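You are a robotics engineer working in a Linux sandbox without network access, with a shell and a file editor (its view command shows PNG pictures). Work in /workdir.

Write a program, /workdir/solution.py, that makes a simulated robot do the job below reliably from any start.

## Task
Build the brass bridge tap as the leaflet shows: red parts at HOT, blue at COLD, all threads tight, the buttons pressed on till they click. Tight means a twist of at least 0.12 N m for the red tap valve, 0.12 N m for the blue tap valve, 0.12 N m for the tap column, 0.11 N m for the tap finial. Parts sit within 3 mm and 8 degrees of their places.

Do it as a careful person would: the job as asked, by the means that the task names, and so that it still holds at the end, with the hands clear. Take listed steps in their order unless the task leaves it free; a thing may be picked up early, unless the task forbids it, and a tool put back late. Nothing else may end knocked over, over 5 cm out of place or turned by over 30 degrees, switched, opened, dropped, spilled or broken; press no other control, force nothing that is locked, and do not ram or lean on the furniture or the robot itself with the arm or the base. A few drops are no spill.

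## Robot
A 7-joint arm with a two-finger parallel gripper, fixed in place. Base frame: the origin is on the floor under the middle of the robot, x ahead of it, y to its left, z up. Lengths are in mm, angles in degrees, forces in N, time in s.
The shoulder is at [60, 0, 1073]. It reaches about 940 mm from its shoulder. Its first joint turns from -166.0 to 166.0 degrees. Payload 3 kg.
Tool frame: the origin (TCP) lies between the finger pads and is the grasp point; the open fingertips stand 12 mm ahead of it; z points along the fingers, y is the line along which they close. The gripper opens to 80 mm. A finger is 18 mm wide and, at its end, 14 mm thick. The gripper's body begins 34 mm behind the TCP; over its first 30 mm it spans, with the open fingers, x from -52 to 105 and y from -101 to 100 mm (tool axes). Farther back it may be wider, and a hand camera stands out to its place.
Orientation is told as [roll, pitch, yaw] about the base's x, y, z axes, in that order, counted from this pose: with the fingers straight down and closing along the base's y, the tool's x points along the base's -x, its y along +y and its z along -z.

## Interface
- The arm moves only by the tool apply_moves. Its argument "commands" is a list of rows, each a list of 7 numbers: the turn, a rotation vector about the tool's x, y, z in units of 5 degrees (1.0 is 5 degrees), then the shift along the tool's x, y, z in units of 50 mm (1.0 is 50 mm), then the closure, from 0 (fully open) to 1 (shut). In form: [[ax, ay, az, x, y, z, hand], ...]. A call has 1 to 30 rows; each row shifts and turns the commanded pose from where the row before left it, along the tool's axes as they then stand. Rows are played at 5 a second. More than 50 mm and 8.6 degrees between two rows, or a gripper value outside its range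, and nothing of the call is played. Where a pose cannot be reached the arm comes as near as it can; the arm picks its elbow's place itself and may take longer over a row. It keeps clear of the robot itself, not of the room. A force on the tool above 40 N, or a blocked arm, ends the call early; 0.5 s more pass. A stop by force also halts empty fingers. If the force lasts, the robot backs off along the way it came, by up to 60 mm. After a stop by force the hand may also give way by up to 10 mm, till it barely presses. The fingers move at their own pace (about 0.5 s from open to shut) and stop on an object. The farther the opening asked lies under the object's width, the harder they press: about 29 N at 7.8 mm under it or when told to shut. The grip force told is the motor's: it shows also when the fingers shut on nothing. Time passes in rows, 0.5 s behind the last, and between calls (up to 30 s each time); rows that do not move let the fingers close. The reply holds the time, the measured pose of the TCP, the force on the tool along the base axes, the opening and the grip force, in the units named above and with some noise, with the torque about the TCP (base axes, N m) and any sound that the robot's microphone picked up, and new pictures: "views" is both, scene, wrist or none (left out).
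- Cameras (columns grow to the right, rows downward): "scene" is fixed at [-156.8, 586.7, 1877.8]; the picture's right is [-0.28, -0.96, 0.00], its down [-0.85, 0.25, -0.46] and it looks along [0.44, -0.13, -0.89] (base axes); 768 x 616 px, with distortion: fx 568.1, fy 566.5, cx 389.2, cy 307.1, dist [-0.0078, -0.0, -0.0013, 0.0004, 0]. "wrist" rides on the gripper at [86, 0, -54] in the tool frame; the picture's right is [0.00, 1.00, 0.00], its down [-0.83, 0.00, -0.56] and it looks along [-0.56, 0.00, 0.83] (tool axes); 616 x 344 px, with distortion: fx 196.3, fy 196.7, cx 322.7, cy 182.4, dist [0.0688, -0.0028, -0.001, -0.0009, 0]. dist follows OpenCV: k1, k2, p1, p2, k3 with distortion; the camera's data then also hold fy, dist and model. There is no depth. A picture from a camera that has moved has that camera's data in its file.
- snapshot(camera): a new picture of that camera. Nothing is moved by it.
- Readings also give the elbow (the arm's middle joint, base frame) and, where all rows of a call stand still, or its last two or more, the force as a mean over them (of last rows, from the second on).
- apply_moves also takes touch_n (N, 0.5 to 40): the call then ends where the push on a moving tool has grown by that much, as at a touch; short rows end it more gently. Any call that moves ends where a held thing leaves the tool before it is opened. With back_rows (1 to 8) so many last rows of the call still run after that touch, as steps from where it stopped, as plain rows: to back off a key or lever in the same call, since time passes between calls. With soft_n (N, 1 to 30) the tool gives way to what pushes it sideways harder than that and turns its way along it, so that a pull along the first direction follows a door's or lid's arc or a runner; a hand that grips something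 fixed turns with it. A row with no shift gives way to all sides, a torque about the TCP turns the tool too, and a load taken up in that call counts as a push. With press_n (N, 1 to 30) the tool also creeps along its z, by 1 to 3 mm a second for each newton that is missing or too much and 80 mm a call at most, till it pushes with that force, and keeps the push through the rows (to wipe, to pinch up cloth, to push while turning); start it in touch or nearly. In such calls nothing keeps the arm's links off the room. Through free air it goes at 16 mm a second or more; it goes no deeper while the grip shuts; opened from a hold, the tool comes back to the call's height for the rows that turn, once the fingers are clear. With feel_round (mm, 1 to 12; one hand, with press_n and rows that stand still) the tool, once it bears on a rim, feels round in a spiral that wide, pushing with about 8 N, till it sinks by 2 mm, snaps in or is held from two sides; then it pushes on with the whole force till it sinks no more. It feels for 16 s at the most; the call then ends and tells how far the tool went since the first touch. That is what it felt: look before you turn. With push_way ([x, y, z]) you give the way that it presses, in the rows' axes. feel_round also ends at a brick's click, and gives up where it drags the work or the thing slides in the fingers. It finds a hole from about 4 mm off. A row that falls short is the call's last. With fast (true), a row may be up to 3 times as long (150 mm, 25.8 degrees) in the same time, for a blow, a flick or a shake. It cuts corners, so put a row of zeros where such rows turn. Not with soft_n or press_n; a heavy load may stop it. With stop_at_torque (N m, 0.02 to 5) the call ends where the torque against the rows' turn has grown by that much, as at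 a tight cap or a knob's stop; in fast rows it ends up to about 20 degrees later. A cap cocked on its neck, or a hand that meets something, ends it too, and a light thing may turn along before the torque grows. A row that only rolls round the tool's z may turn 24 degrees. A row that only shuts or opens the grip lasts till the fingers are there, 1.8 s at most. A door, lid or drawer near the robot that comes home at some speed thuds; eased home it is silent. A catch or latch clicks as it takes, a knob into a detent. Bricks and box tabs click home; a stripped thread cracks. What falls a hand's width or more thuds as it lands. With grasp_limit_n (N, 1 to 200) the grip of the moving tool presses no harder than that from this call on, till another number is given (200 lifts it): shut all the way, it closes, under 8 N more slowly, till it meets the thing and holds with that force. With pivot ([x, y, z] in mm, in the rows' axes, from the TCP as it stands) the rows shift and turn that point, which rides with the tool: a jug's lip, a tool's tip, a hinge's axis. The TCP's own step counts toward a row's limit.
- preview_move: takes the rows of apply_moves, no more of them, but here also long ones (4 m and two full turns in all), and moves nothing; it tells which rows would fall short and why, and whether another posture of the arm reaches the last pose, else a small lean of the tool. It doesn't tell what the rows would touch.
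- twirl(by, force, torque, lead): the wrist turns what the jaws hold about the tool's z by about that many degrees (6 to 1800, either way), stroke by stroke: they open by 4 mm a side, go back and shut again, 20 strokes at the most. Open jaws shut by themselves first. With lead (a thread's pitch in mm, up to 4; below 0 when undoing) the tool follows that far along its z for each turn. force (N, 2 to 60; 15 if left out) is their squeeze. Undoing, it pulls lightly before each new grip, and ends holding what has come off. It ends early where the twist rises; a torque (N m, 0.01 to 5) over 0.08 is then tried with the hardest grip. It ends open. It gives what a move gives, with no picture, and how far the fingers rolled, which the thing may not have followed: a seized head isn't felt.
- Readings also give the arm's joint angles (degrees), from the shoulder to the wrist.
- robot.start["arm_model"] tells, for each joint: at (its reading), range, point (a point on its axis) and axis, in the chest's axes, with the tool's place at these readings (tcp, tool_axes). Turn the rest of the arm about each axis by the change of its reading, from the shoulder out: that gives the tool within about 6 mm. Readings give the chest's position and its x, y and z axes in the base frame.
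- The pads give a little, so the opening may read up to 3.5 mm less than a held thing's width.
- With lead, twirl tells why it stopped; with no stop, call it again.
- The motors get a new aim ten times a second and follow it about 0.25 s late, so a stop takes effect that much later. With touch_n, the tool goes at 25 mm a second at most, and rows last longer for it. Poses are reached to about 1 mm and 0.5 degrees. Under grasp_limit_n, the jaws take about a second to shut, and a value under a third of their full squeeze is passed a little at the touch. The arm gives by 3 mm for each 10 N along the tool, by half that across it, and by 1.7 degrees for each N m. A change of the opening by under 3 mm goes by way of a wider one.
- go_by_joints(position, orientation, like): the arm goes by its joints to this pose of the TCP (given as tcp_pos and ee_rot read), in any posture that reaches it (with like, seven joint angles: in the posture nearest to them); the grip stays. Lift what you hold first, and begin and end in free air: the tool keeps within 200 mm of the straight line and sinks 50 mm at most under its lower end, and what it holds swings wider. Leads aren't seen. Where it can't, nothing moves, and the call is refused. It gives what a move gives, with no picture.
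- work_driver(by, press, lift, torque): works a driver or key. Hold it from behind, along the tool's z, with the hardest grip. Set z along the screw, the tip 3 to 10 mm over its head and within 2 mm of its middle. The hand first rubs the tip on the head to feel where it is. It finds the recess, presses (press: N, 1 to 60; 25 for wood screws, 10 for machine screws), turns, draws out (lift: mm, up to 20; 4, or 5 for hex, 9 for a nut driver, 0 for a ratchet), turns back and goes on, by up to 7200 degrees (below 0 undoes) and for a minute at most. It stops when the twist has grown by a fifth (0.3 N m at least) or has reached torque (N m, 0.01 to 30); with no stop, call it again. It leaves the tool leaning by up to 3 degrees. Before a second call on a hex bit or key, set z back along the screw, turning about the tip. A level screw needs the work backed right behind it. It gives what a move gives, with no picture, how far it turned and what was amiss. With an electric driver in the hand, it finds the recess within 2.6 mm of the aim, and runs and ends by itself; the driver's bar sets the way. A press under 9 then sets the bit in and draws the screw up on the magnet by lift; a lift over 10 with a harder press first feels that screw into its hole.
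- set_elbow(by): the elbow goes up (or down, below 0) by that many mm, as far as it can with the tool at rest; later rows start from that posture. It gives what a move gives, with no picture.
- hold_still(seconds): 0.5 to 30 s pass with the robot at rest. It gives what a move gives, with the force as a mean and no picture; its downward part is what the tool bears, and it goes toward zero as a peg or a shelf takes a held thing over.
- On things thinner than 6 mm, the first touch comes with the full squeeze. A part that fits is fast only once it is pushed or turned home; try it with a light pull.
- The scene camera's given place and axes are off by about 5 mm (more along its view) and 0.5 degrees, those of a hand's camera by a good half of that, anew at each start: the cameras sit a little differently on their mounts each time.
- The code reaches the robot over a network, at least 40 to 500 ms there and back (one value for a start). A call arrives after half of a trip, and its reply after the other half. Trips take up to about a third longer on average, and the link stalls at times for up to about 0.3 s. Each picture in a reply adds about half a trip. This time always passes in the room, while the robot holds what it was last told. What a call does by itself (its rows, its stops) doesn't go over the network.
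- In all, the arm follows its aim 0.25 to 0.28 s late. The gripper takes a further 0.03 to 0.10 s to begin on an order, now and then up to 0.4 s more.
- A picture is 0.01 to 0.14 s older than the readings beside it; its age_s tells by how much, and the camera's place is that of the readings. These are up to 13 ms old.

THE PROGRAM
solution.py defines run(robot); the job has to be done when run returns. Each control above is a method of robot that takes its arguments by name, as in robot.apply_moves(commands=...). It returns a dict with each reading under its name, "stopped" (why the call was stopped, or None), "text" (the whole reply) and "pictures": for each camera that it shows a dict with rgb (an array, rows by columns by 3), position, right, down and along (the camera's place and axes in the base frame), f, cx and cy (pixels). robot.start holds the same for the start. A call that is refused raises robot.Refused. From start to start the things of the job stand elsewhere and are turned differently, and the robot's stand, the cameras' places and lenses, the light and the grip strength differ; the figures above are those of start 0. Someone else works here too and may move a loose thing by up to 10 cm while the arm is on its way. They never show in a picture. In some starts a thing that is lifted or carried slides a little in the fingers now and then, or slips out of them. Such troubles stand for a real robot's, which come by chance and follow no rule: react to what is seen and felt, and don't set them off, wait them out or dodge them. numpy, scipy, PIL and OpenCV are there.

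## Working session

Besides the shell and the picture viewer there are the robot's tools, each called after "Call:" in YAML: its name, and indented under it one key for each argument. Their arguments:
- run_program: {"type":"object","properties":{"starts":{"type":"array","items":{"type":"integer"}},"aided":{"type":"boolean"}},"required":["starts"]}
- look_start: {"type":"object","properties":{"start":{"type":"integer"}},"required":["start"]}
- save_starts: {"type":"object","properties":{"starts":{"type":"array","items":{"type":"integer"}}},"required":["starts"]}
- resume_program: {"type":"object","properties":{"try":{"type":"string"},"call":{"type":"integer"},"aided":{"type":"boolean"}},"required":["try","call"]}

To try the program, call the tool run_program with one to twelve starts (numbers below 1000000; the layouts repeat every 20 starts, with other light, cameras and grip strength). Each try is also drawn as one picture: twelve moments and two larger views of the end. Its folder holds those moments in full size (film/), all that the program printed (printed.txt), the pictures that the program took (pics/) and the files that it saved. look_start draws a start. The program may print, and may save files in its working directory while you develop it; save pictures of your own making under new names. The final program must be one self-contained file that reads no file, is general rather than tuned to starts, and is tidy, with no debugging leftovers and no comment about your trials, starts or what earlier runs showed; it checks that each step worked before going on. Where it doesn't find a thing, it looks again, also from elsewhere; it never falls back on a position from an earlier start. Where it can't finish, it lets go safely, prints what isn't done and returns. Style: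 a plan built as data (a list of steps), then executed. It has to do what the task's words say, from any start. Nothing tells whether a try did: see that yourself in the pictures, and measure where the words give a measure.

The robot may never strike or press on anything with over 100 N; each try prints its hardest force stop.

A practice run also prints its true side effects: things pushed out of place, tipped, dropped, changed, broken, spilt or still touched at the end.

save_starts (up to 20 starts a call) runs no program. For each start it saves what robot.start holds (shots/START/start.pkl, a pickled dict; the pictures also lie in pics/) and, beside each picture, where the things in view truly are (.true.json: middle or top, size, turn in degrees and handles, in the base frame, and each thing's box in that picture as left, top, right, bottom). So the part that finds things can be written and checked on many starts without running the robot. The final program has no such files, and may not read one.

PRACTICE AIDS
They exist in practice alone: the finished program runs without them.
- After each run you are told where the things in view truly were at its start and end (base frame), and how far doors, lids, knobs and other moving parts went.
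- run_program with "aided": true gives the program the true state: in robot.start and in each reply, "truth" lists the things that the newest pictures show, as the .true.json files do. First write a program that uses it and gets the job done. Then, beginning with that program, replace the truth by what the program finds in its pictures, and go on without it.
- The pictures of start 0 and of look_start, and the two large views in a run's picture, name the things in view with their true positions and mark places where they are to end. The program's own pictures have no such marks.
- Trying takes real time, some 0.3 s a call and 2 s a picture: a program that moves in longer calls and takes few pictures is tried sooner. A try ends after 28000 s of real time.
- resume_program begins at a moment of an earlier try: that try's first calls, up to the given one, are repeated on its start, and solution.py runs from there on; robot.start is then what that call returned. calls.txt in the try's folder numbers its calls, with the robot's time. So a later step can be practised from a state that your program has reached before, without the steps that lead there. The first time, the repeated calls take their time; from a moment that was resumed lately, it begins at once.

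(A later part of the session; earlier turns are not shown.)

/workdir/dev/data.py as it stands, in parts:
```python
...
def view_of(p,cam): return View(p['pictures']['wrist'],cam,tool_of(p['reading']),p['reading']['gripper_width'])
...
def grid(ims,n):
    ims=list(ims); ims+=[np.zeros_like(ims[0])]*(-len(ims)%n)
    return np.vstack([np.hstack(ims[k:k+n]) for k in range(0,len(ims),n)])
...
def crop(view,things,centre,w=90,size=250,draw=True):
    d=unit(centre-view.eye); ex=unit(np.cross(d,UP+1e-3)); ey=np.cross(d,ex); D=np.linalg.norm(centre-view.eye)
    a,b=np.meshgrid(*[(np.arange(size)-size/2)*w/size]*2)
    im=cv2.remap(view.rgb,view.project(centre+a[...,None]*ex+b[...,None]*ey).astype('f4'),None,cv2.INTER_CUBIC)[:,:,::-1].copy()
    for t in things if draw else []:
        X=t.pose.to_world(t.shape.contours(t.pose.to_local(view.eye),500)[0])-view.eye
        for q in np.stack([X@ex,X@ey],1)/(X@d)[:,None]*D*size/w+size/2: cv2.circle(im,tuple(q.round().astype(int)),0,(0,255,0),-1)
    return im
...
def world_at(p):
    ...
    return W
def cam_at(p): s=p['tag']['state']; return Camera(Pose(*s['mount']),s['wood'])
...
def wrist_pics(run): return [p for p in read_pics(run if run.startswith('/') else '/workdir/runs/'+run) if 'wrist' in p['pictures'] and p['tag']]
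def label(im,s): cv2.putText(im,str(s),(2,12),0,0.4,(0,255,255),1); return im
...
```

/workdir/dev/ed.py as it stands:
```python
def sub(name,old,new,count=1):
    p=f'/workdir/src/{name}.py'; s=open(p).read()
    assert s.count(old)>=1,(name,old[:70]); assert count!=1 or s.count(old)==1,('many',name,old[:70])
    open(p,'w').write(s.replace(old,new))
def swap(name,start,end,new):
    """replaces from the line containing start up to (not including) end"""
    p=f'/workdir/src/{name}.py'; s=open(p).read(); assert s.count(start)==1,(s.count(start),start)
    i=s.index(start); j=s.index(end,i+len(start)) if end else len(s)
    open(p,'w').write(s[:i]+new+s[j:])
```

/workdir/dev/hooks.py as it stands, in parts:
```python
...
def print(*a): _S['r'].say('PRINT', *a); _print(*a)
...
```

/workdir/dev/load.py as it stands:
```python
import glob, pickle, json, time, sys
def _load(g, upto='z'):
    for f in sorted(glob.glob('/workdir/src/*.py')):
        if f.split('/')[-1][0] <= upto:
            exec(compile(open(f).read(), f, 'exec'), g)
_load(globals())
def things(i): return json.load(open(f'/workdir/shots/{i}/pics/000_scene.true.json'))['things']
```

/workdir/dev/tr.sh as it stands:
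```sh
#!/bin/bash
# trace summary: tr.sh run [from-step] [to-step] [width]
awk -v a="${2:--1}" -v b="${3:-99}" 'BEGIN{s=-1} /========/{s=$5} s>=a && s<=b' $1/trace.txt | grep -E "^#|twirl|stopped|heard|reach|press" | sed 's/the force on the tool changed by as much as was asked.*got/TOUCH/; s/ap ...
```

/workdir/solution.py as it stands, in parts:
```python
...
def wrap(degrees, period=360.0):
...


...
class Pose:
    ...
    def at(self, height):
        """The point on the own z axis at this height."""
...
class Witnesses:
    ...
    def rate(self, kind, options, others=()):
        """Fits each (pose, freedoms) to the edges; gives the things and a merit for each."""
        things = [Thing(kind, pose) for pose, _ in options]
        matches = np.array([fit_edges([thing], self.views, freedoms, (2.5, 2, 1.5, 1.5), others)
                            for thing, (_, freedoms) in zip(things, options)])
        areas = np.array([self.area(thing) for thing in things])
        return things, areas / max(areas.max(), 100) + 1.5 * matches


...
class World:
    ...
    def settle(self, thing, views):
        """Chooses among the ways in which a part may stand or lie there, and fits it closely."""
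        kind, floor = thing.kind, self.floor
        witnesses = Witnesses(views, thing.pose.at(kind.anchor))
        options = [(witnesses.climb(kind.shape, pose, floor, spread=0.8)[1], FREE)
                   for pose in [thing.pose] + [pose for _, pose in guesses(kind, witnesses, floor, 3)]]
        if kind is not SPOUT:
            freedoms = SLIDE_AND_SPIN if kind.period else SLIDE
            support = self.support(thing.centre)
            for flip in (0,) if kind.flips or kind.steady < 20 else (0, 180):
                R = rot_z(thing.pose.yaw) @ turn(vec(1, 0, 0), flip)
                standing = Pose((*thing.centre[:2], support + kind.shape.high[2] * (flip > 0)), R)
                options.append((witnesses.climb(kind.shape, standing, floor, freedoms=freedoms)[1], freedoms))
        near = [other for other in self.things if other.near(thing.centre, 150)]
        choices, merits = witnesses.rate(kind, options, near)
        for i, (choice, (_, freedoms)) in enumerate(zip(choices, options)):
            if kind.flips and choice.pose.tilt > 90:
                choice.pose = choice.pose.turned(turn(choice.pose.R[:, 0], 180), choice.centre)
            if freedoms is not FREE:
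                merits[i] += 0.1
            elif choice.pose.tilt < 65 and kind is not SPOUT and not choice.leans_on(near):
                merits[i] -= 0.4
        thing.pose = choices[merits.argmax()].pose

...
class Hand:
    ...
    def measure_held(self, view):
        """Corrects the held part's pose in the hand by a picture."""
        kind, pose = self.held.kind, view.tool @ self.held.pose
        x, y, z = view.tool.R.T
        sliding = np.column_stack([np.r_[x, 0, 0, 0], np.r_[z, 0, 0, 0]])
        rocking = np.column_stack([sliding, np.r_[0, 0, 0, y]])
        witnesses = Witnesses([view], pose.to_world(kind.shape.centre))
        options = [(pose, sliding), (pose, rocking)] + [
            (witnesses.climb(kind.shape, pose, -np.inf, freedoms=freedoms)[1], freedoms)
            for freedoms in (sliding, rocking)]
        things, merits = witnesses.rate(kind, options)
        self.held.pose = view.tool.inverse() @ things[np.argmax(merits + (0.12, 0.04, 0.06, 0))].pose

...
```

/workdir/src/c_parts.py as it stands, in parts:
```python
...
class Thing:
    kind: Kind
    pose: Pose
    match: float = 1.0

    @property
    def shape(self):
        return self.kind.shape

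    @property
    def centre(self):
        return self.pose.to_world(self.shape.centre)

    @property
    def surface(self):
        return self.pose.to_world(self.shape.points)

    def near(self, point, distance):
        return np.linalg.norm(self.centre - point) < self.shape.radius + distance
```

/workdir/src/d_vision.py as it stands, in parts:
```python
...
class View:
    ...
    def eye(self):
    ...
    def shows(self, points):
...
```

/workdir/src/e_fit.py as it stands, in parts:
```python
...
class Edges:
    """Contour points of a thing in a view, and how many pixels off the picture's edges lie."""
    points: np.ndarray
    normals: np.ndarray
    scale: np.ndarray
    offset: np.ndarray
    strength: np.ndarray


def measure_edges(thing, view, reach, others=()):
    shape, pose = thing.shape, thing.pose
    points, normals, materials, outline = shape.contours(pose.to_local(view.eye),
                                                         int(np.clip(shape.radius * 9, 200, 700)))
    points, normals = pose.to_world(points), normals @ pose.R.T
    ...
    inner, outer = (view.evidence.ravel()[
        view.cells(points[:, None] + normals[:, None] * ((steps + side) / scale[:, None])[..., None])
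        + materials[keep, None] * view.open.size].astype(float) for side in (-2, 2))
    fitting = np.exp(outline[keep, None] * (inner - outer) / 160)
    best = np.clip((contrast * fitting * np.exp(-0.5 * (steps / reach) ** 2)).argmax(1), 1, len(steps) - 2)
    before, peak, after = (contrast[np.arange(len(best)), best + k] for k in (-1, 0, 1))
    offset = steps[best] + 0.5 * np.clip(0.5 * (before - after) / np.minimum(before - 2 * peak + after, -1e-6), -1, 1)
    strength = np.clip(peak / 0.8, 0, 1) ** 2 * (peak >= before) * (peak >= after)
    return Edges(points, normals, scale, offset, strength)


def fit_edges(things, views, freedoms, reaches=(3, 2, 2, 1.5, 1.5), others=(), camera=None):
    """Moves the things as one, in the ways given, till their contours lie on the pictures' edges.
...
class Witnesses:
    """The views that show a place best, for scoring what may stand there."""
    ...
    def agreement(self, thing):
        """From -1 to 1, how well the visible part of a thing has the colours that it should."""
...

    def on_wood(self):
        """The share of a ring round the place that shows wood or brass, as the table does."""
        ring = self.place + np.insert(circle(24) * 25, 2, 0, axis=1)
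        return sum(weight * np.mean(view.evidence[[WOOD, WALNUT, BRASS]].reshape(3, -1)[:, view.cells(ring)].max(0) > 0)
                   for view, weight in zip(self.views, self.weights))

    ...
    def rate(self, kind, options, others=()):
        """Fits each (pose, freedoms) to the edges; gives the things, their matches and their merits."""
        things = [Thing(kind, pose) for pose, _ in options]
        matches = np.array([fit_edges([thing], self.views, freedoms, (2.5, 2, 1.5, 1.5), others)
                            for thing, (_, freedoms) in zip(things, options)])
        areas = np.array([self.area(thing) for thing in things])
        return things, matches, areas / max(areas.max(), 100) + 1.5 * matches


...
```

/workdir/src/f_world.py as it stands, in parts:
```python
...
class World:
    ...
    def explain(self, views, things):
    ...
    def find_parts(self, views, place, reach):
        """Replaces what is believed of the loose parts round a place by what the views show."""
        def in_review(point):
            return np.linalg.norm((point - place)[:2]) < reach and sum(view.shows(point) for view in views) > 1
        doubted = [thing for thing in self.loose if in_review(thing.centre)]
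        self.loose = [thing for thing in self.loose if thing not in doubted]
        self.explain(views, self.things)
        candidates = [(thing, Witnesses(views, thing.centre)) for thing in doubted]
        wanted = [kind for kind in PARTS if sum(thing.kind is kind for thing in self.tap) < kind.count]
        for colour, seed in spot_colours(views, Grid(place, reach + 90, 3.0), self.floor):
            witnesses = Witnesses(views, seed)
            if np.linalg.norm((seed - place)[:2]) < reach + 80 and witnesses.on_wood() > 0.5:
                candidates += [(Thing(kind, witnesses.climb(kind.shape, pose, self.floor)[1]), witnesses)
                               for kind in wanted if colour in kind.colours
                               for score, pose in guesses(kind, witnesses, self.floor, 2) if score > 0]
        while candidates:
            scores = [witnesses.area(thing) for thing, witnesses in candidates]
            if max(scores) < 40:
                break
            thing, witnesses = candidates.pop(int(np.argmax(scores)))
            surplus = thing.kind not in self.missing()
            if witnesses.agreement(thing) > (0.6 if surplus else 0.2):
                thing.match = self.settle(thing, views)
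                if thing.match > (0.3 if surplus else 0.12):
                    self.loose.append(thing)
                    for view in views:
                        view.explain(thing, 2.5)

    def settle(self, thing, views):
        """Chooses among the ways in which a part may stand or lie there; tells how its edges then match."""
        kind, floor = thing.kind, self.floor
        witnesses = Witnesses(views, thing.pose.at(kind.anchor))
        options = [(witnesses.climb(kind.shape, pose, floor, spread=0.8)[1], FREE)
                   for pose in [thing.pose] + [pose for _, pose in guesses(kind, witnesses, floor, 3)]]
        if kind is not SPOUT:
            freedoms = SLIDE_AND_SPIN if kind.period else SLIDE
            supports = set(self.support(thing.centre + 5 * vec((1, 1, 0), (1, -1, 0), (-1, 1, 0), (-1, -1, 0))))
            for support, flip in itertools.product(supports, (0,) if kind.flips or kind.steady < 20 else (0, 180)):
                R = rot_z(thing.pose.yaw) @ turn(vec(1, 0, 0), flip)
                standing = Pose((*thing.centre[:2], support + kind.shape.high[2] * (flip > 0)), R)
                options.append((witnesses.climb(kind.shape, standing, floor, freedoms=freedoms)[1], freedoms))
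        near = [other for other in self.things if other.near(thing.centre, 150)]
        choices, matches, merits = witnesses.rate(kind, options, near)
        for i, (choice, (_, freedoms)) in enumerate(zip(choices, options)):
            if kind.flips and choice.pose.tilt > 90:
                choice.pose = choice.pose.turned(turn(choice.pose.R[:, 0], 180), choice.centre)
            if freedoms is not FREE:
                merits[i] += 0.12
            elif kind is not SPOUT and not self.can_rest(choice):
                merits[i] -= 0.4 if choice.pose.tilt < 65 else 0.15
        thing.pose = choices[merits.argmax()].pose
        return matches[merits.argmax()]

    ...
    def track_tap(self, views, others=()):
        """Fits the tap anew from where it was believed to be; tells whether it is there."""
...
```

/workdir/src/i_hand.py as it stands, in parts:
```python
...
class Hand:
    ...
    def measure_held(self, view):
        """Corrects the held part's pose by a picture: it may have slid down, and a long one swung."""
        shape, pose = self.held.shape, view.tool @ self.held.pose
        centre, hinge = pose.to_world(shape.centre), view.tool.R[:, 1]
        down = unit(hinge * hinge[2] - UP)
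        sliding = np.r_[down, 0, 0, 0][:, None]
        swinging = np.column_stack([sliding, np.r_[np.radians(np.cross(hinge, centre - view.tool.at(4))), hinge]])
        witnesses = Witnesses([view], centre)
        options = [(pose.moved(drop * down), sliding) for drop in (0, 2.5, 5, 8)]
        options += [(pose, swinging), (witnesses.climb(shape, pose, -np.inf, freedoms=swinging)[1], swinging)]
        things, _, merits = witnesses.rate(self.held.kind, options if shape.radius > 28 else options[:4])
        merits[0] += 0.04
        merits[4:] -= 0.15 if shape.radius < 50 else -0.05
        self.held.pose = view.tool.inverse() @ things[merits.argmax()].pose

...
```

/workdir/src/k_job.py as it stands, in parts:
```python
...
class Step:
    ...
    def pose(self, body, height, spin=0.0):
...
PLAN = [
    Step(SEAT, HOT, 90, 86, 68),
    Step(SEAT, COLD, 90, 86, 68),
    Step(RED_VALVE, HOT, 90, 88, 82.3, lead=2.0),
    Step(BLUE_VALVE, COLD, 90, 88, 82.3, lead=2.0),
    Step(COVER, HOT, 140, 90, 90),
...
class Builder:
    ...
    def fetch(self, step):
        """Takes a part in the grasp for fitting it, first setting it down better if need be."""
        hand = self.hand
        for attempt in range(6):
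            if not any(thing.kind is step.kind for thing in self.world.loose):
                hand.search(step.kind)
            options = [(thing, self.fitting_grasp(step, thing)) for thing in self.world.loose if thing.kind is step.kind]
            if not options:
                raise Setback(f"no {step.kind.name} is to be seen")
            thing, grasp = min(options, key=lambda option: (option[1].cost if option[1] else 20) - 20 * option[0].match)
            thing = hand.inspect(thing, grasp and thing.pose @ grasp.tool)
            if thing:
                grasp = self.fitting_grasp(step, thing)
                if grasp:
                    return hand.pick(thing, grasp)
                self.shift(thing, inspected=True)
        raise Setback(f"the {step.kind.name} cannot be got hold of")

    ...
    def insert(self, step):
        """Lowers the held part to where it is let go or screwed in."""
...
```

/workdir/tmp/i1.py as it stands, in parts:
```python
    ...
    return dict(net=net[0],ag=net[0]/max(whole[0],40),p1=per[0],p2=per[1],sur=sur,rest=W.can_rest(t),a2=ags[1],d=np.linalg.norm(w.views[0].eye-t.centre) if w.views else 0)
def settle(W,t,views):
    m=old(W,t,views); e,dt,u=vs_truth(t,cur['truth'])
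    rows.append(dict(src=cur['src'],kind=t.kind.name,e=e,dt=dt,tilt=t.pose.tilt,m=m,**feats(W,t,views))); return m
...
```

```bash
cd /workdir && python - <<'EOF'
import sys; sys.path.insert(0,'dev')
from ed import *
sub('e_fit','''    offset: np.ndarray
    strength: np.ndarray
''','''    offset: np.ndarray
    strength: np.ndarray
    share_in_view: float

    @property
    def matching(self):
        return self.strength * np.exp(-self.offset ** 2)
''')
sub('e_fit','return Edges(points, normals, scale, offset, strength)','return Edges(points, normals, scale, offset, strength, keep.mean())')
sub('e_fit','''    def on_wood(self):''','''    def clarity(self, thing, others):
        """The share of a thing's contours that show as edges, mainly in the second best view."""
        edges = [measure_edges(thing, view, 1.5, others) for view in self.views]
        shares = sorted([0, 0] + [found.matching.mean() * found.share_in_view for found in edges if found])
        return (shares[-1] + 2 * shares[-2]) / 3

    def on_wood(self):''')
swap('f_world','            if witnesses.agreement(thing) > (0.6','    def settle','''            if witnesses.agreement(thing) > (0.5 if surplus else 0.2):
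                thing.clarity = self.settle(thing, views)
                if thing.clarity > (0.15 if surplus else 0.115):
                    self.loose.append(thing)
                    for view in views:
                        view.explain(thing, 2.5)

''')
sub('f_world','tells how its edges then match."""','tells how clearly it shows."""')
sub('f_world','choices, matches, merits = witnesses.rate(kind, options, near)','choices, merits = witnesses.rate(kind, options, near)')
sub('f_world','return matches[merits.argmax()]','return witnesses.clarity(thing, near)')
sub('e_fit','return things, matches, areas','return things, areas')
sub('e_fit','gives the things, their matches and their merits','gives the things and their merits')
sub('i_hand','things, _, merits =','things, merits =')
sub('c_parts','match: float = 1.0','clarity: float = 0.5')
sub('k_job','option[0].match','option[0].clarity')
EOF
sed -i 's/t\.match/t.clarity/g' dev/hooks.py tmp/h6.py
cat > tmp/i3.py <<'EOF'
import sys; sys.path.insert(0,'/workdir/dev')
from data import *
ims=[]
for run in sys.argv[1:]:
  for p in wrist_pics(run):
    if p['tag']['by'][0]=='finish':
        W=world_at(p); v=view_of(p,cam_at(p)); t=W.tap[-1]
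        ims.append(label(crop(v,[t],t.centre,110,220,draw=False),f"{p['n']} {t.kind.name}"))
cv2.imwrite('tmp/a.png',grid(ims,6))
EOF
python tmp/i3.py 012_start38 012_start29; bash dev/tr.sh runs/012_start38 8 8 200 | tail -12; grep -n "twirl" runs/012_start*/trace.txt | cut -c1-330
```

```text
runs/012_start29/trace.txt:144:112 twirl by=1800 force=15 torqu=0.2 lead=2.0 t=285.2 p=[321.1,588.3,1016.2] r=[-0.7,0.4,-71.3] F=[-0.7,0.6,0.8] T=[0.0,-0.03,0.0] w=34.8 g=0.0 mean force: [0.38, 0.53, -0.05] fingers rolled: 880.0 strokes: 6
runs/012_start29/trace.txt:145:113 twirl by=1800 force=15 torqu=0.2 lead=2.0 t=307.1 p=[321.6,588.3,1015.5] r=[0.8,-0.3,108.1] F=[-0.8,-1.0,-0.5] T=[-0.03,-0.03,-0.03] w=34.8 g=0.1 mean force: [-0.23, 0.04, 0.33] fingers rolled: 41.0 strokes: 2 stopped: the twist at the wrist rose to the torque asked for
runs/012_start29/trace.txt:179:139 twirl by=1800 force=15 torqu=0.2 lead=2.0 t=406.6 p=[447.1,473.5,1014.9] r=[-0.4,-0.1,-109.8] F=[0.0,0.6,0.1] T=[0.02,-0.03,-0.02] w=34.5 g=0.1 mean force: [0.07, 0.1, -0.14] fingers rolled: 578.0 strokes: 7
runs/012_start29/trace.txt:180:140 twirl by=1800 force=15 torqu=0.2 lead=2.0 t=452.5 p=[447.0,473.7,1013.9] r=[0.8,0.0,92.5] F=[-0.4,0.3,0.4] T=[0.0,-0.01,0.0] w=38.4 g=0.1 mean force: [0.05, 0.22, 0.2] fingers rolled: 394.0 strokes: 5 stopped: the twist at the wrist rose to the torque asked for
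runs/012_start29/trace.txt:486:351 twirl by=1800 force=15 torqu=0.2 lead=2.0 t=870.7 p=[386.0,528.8,1084.0] r=[0.0,0.7,-80.7] F=[-0.3,0.1,0.4] T=[0.01,0.02,-0.02] w=21.8 g=0.1 mean force: [0.39, 0.33, -0.13] fingers rolled: 880.0 strokes: 6
runs/012_start29/trace.txt:487:352 twirl by=1800 force=15 torqu=0.2 lead=2.0 t=904.6 p=[386.3,529.4,1083.6] r=[0.0,-0.2,72.0] F=[0.2,-0.2,0.4] T=[-0.01,-0.03,0.01] w=21.7 g=0.2 mean force: [0.16, -0.26, -0.22] fingers rolled: 199.0 strokes: 4 stopped: the twist at the wrist rose to the torque asked for
runs/012_start38/trace.txt:130:98 twirl by=1800 force=15 torqu=0.2 lead=2.0 t=259.5 p=[683.7,21.0,1010.1] r=[0.2,0.2,-42.5] F=[-0.2,0.0,0.1] T=[-0.04,0.01,-0.02] w=33.6 g=0.0 mean force: [-0.03, 0.09, -0.25] fingers rolled: 1010.0 strokes: 8 stopped: the twist at the wrist rose to the torque asked for
runs/012_start38/trace.txt:251:192 twirl by=1800 force=15 torqu=0.2 lead=2.0 t=502.0 p=[671.0,190.7,1014.9] r=[-0.6,0.7,46.7] F=[0.1,0.5,-0.2] T=[-0.02,0.0,-0.02] w=34.5 g=0.1 mean force: [-0.2, -0.12, -0.07] fingers rolled: 915.0 strokes: 8 stopped: the twist at the wrist rose to the torque asked for
```

View /workdir/tmp/a.png

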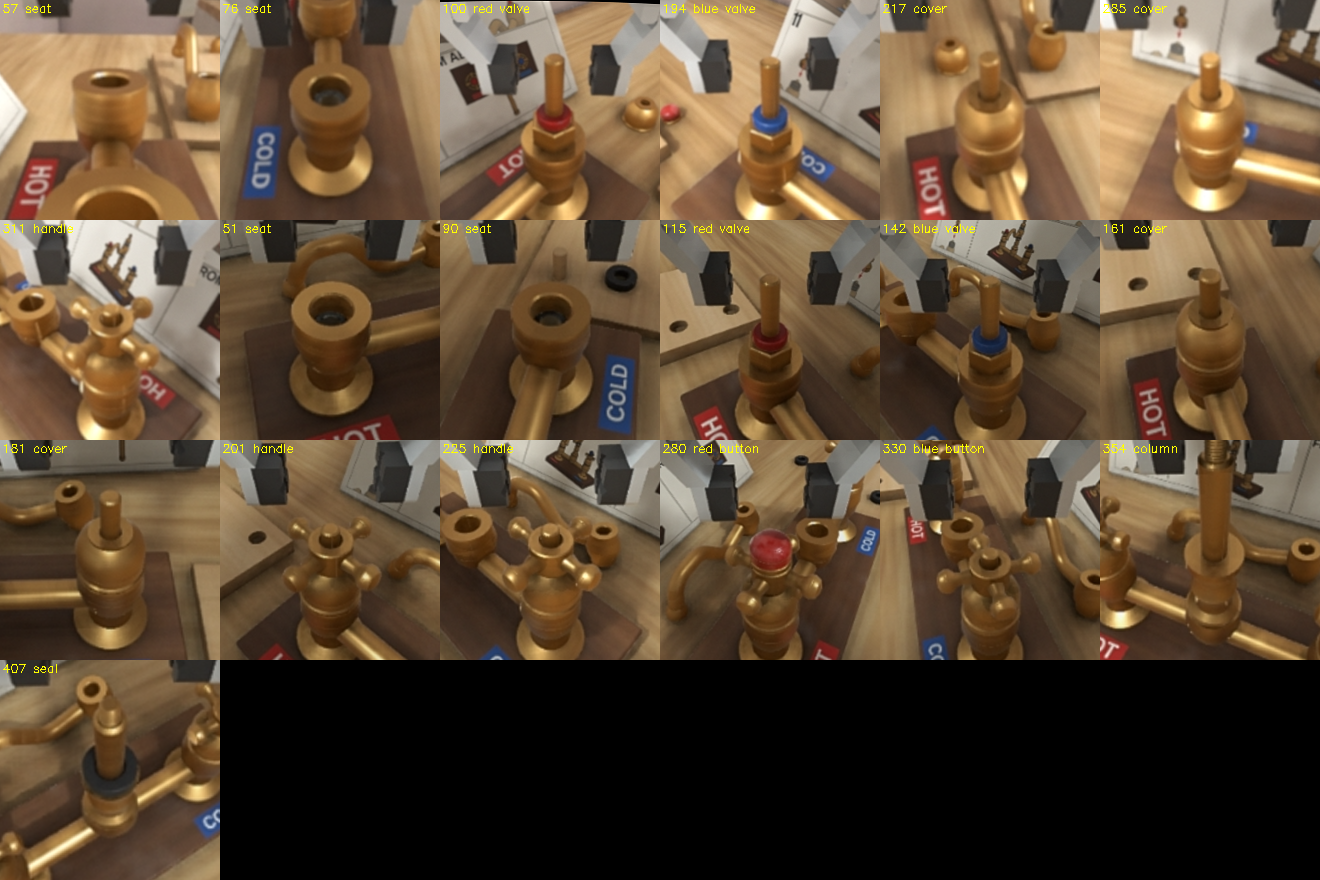

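```bash
cd /workdir && cat > tmp/i4.py <<'EOF'
import sys; sys.path.insert(0,'/workdir/dev')
from data import *
def gauge(W,step,views,others):
    kind=step.kind; wit=Witnesses(views,step.pose(W.body,step.home).at(kind.anchor),spread=15)
    free=np.eye(6)[:,[2,5] if step.yaw is not None else [2]]
    spins=[0] if step.yaw is None else np.arange(0,kind.period,15)
    poses=[step.pose(W.body,h,s) for h in np.arange(step.home,step.entry+3,4) for s in spins]
    T=[Thing(kind,p) for p in poses]
    out=[]
    for t in T:
        m=fit_edges([t],views,free,(2.5,2,1.5,1.5),others)
        ed=[measure_edges(t,v,1.5,others) for v in views]
        out.append((m,wit.agreement(t),t.pose.p[2]-W.floor-step.home,wrap(t.pose.yaw-W.body.pose.yaw-(step.yaw or 0),kind.period or 1),sum(e.share_in_view for e in ed if e)))
    out=np.array(out); i=np.argmax(out[:,0]*1.5+out[:,1]*0.5)
    far=np.abs(out[:,2]-out[i,2])>3
    j=np.argmax((out[:,0]*1.5+out[:,1]*0.5)*far)
    return f"best m={out[i,0]:.2f} ag={out[i,1]:.2f} dz={out[i,2]:.1f} yaw={out[i,3]:.1f} vis={out[i,4]:.2f} | 2nd m={out[j,0]:.2f} ag={out[j,1]:.2f} dz={out[j,2]:.1f}"
for run in sys.argv[1:]:
  for p in wrist_pics(run):
    if p['tag']['by'][0]=='finish':
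        W=world_at(p); v=view_of(p,cam_at(p)); k=p['tag']['step']; step=PLAN[k]
        W.tap=[W.body]+[Thing(s.kind,s.pose(W.body,s.home)) for s in PLAN[:k+1]]
        ok=W.track_tap([v]); t0=time.time()
        print(p['n'],ok,f'{str(step):24}',gauge(W,step,[v],W.tap[:-1]),round(time.time()-t0,1))
        nxt=[s for s in PLAN[k+1:] if s.post==step.post]
        if nxt: print(f'    ABSENT {nxt[0].kind.name:22}',gauge(W,nxt[0],[v],W.tap))
EOF
python tmp/i4.py 012_start38 012_start29
```

```text
57 True seat at HOT              best m=0.42 ag=-0.60 dz=4.0 yaw=0.0 vis=0.09 | 2nd m=0.40 ag=-0.60 dz=8.9 0.3
    ABSENT red valve              best m=0.07 ag=-0.12 dz=0.1 yaw=0.0 vis=0.84 | 2nd m=0.07 ag=-0.12 dz=0.1
76 True seat at COLD             best m=0.32 ag=-0.60 dz=0.6 yaw=0.0 vis=0.34 | 2nd m=0.26 ag=-0.60 dz=9.3 0.3
    ABSENT blue valve             best m=0.11 ag=0.46 dz=-0.1 yaw=0.0 vis=0.93 | 2nd m=0.07 ag=0.39 dz=4.1
100 True red valve at HOT         best m=0.31 ag=0.74 dz=-0.4 yaw=0.0 vis=0.93 | 2nd m=0.14 ag=0.40 dz=3.8 0.1
    ABSENT cover                  best m=0.14 ag=0.30 dz=-0.8 yaw=0.0 vis=0.76 | 2nd m=0.09 ag=0.09 dz=11.6
194 True blue valve at COLD       best m=0.25 ag=0.66 dz=-0.5 yaw=0.0 vis=0.94 | 2nd m=0.13 ag=0.40 dz=3.6 0.1
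    ABSENT cover                  best m=0.11 ag=-0.02 dz=0.3 yaw=0.0 vis=0.79 | 2nd m=0.06 ag=-0.08 dz=4.2
217 True cover at HOT             best m=0.40 ag=0.89 dz=-0.5 yaw=0.0 vis=0.74 | 2nd m=0.22 ag=0.78 dz=2.8 0.6
    ABSENT handle                 best m=0.10 ag=0.46 dz=-0.5 yaw=13.2 vis=0.93 | 2nd m=0.08 ag=0.36 dz=4.1
285 True cover at COLD            best m=0.50 ag=0.86 dz=-0.2 yaw=0.0 vis=0.76 | 2nd m=0.25 ag=0.74 dz=3.0 0.6
    ABSENT handle                 best m=0.13 ag=0.08 dz=0.4 yaw=16.5 vis=0.94 | 2nd m=0.14 ag=-0.09 dz=7.9
311 True handle at HOT            best m=0.37 ag=0.79 dz=-0.5 yaw=0.0 vis=0.92 | 2nd m=0.11 ag=0.63 dz=3.2 2.2
    ABSENT red button             best m=0.21 ag=-0.41 dz=-1.0 yaw=0.0 vis=1.00 | 2nd m=0.15 ag=-0.39 dz=7.3
51 True seat at HOT              best m=0.48 ag=-0.59 dz=-0.8 yaw=0.0 vis=0.31 | 2nd m=0.21 ag=-0.57 dz=3.2 0.2
    ABSENT red valve              best m=0.16 ag=0.15 dz=3.7 yaw=0.0 vis=0.93 | 2nd m=0.15 ag=0.10 dz=8.1
90 True seat at COLD             best m=0.53 ag=-0.60 dz=0.3 yaw=0.0 vis=0.36 | 2nd m=0.35 ag=-0.60 dz=10.9 0.3
    ABSENT blue valve             best m=0.06 ag=0.02 dz=-0.1 yaw=0.0 vis=0.93 | 2nd m=0.07 ag=-0.08 dz=4.0
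115 True red valve at HOT         best m=0.59 ag=0.92 dz=0.2 yaw=0.0 vis=0.92 | 2nd m=0.30 ag=0.73 dz=3.3 0.1
    ABSENT cover                  best m=0.29 ag=0.39 dz=-0.6 yaw=0.0 vis=0.74 | 2nd m=0.10 ag=0.23 dz=4.0
142 True blue valve at COLD       best m=0.40 ag=0.76 dz=-0.1 yaw=0.0 vis=0.93 | 2nd m=0.19 ag=0.48 dz=3.7 0.1
    ABSENT cover                  best m=0.19 ag=0.44 dz=-0.6 yaw=0.0 vis=0.75 | 2nd m=0.11 ag=0.31 dz=3.7
161 True cover at HOT             best m=0.52 ag=0.85 dz=1.1 yaw=0.0 vis=0.78 | 2nd m=0.21 ag=0.61 dz=11.0 0.6
    ABSENT handle                 best m=0.15 ag=0.26 dz=0.7 yaw=0.5 vis=0.93 | 2nd m=0.16 ag=0.09 dz=7.6
181 True cover at COLD            best m=0.58 ag=0.95 dz=0.5 yaw=0.0 vis=0.80 | 2nd m=0.15 ag=0.77 dz=8.3 0.7
    ABSENT handle                 best m=0.16 ag=0.37 dz=0.4 yaw=-0.1 vis=0.95 | 2nd m=0.12 ag=0.41 dz=3.5
201 True handle at HOT            best m=0.44 ag=0.91 dz=-0.6 yaw=-0.3 vis=0.94 | 2nd m=0.17 ag=0.47 dz=4.1 2.3
    ABSENT red button             best m=0.29 ag=-0.43 dz=-1.6 yaw=0.0 vis=1.00 | 2nd m=0.29 ag=-0.43 dz=-1.6
225 True handle at COLD           best m=0.35 ag=0.87 dz=-0.3 yaw=0.1 vis=0.93 | 2nd m=0.20 ag=0.66 dz=7.4 2.6
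    ABSENT blue button            best m=0.31 ag=-0.41 dz=-1.3 yaw=0.0 vis=1.00 | 2nd m=0.16 ag=-0.41 dz=3.3
280 True red button at HOT        best m=0.55 ag=0.74 dz=-0.4 yaw=0.0 vis=1.00 | 2nd m=0.33 ag=0.65 dz=2.8 0.1
330 True blue button at COLD      best m=0.42 ag=-0.40 dz=-1.7 yaw=0.0 vis=1.00 | 2nd m=0.23 ag=-0.39 dz=3.8 0.1
354 True column at the middle post best m=0.51 ag=0.95 dz=-0.3 yaw=0.0 vis=1.00 | 2nd m=0.31 ag=0.91 dz=3.6 1.0
    ABSENT seal                   best m=0.27 ag=-0.29 dz=-0.5 yaw=0.0 vis=0.63 | 2nd m=0.19 ag=-0.16 dz=40.0
407 True seal at the middle post  best m=0.48 ag=0.41 dz=1.2 yaw=0.0 vis=0.76 | 2nd m=0.25 ag=0.29 dz=7.0 0.8
    ABSENT spout                  best m=0.14 ag=0.07 dz=20.0 yaw=179.8 vis=0.61 | 2nd m=0.15 ag=0.02 dz=8.4
```

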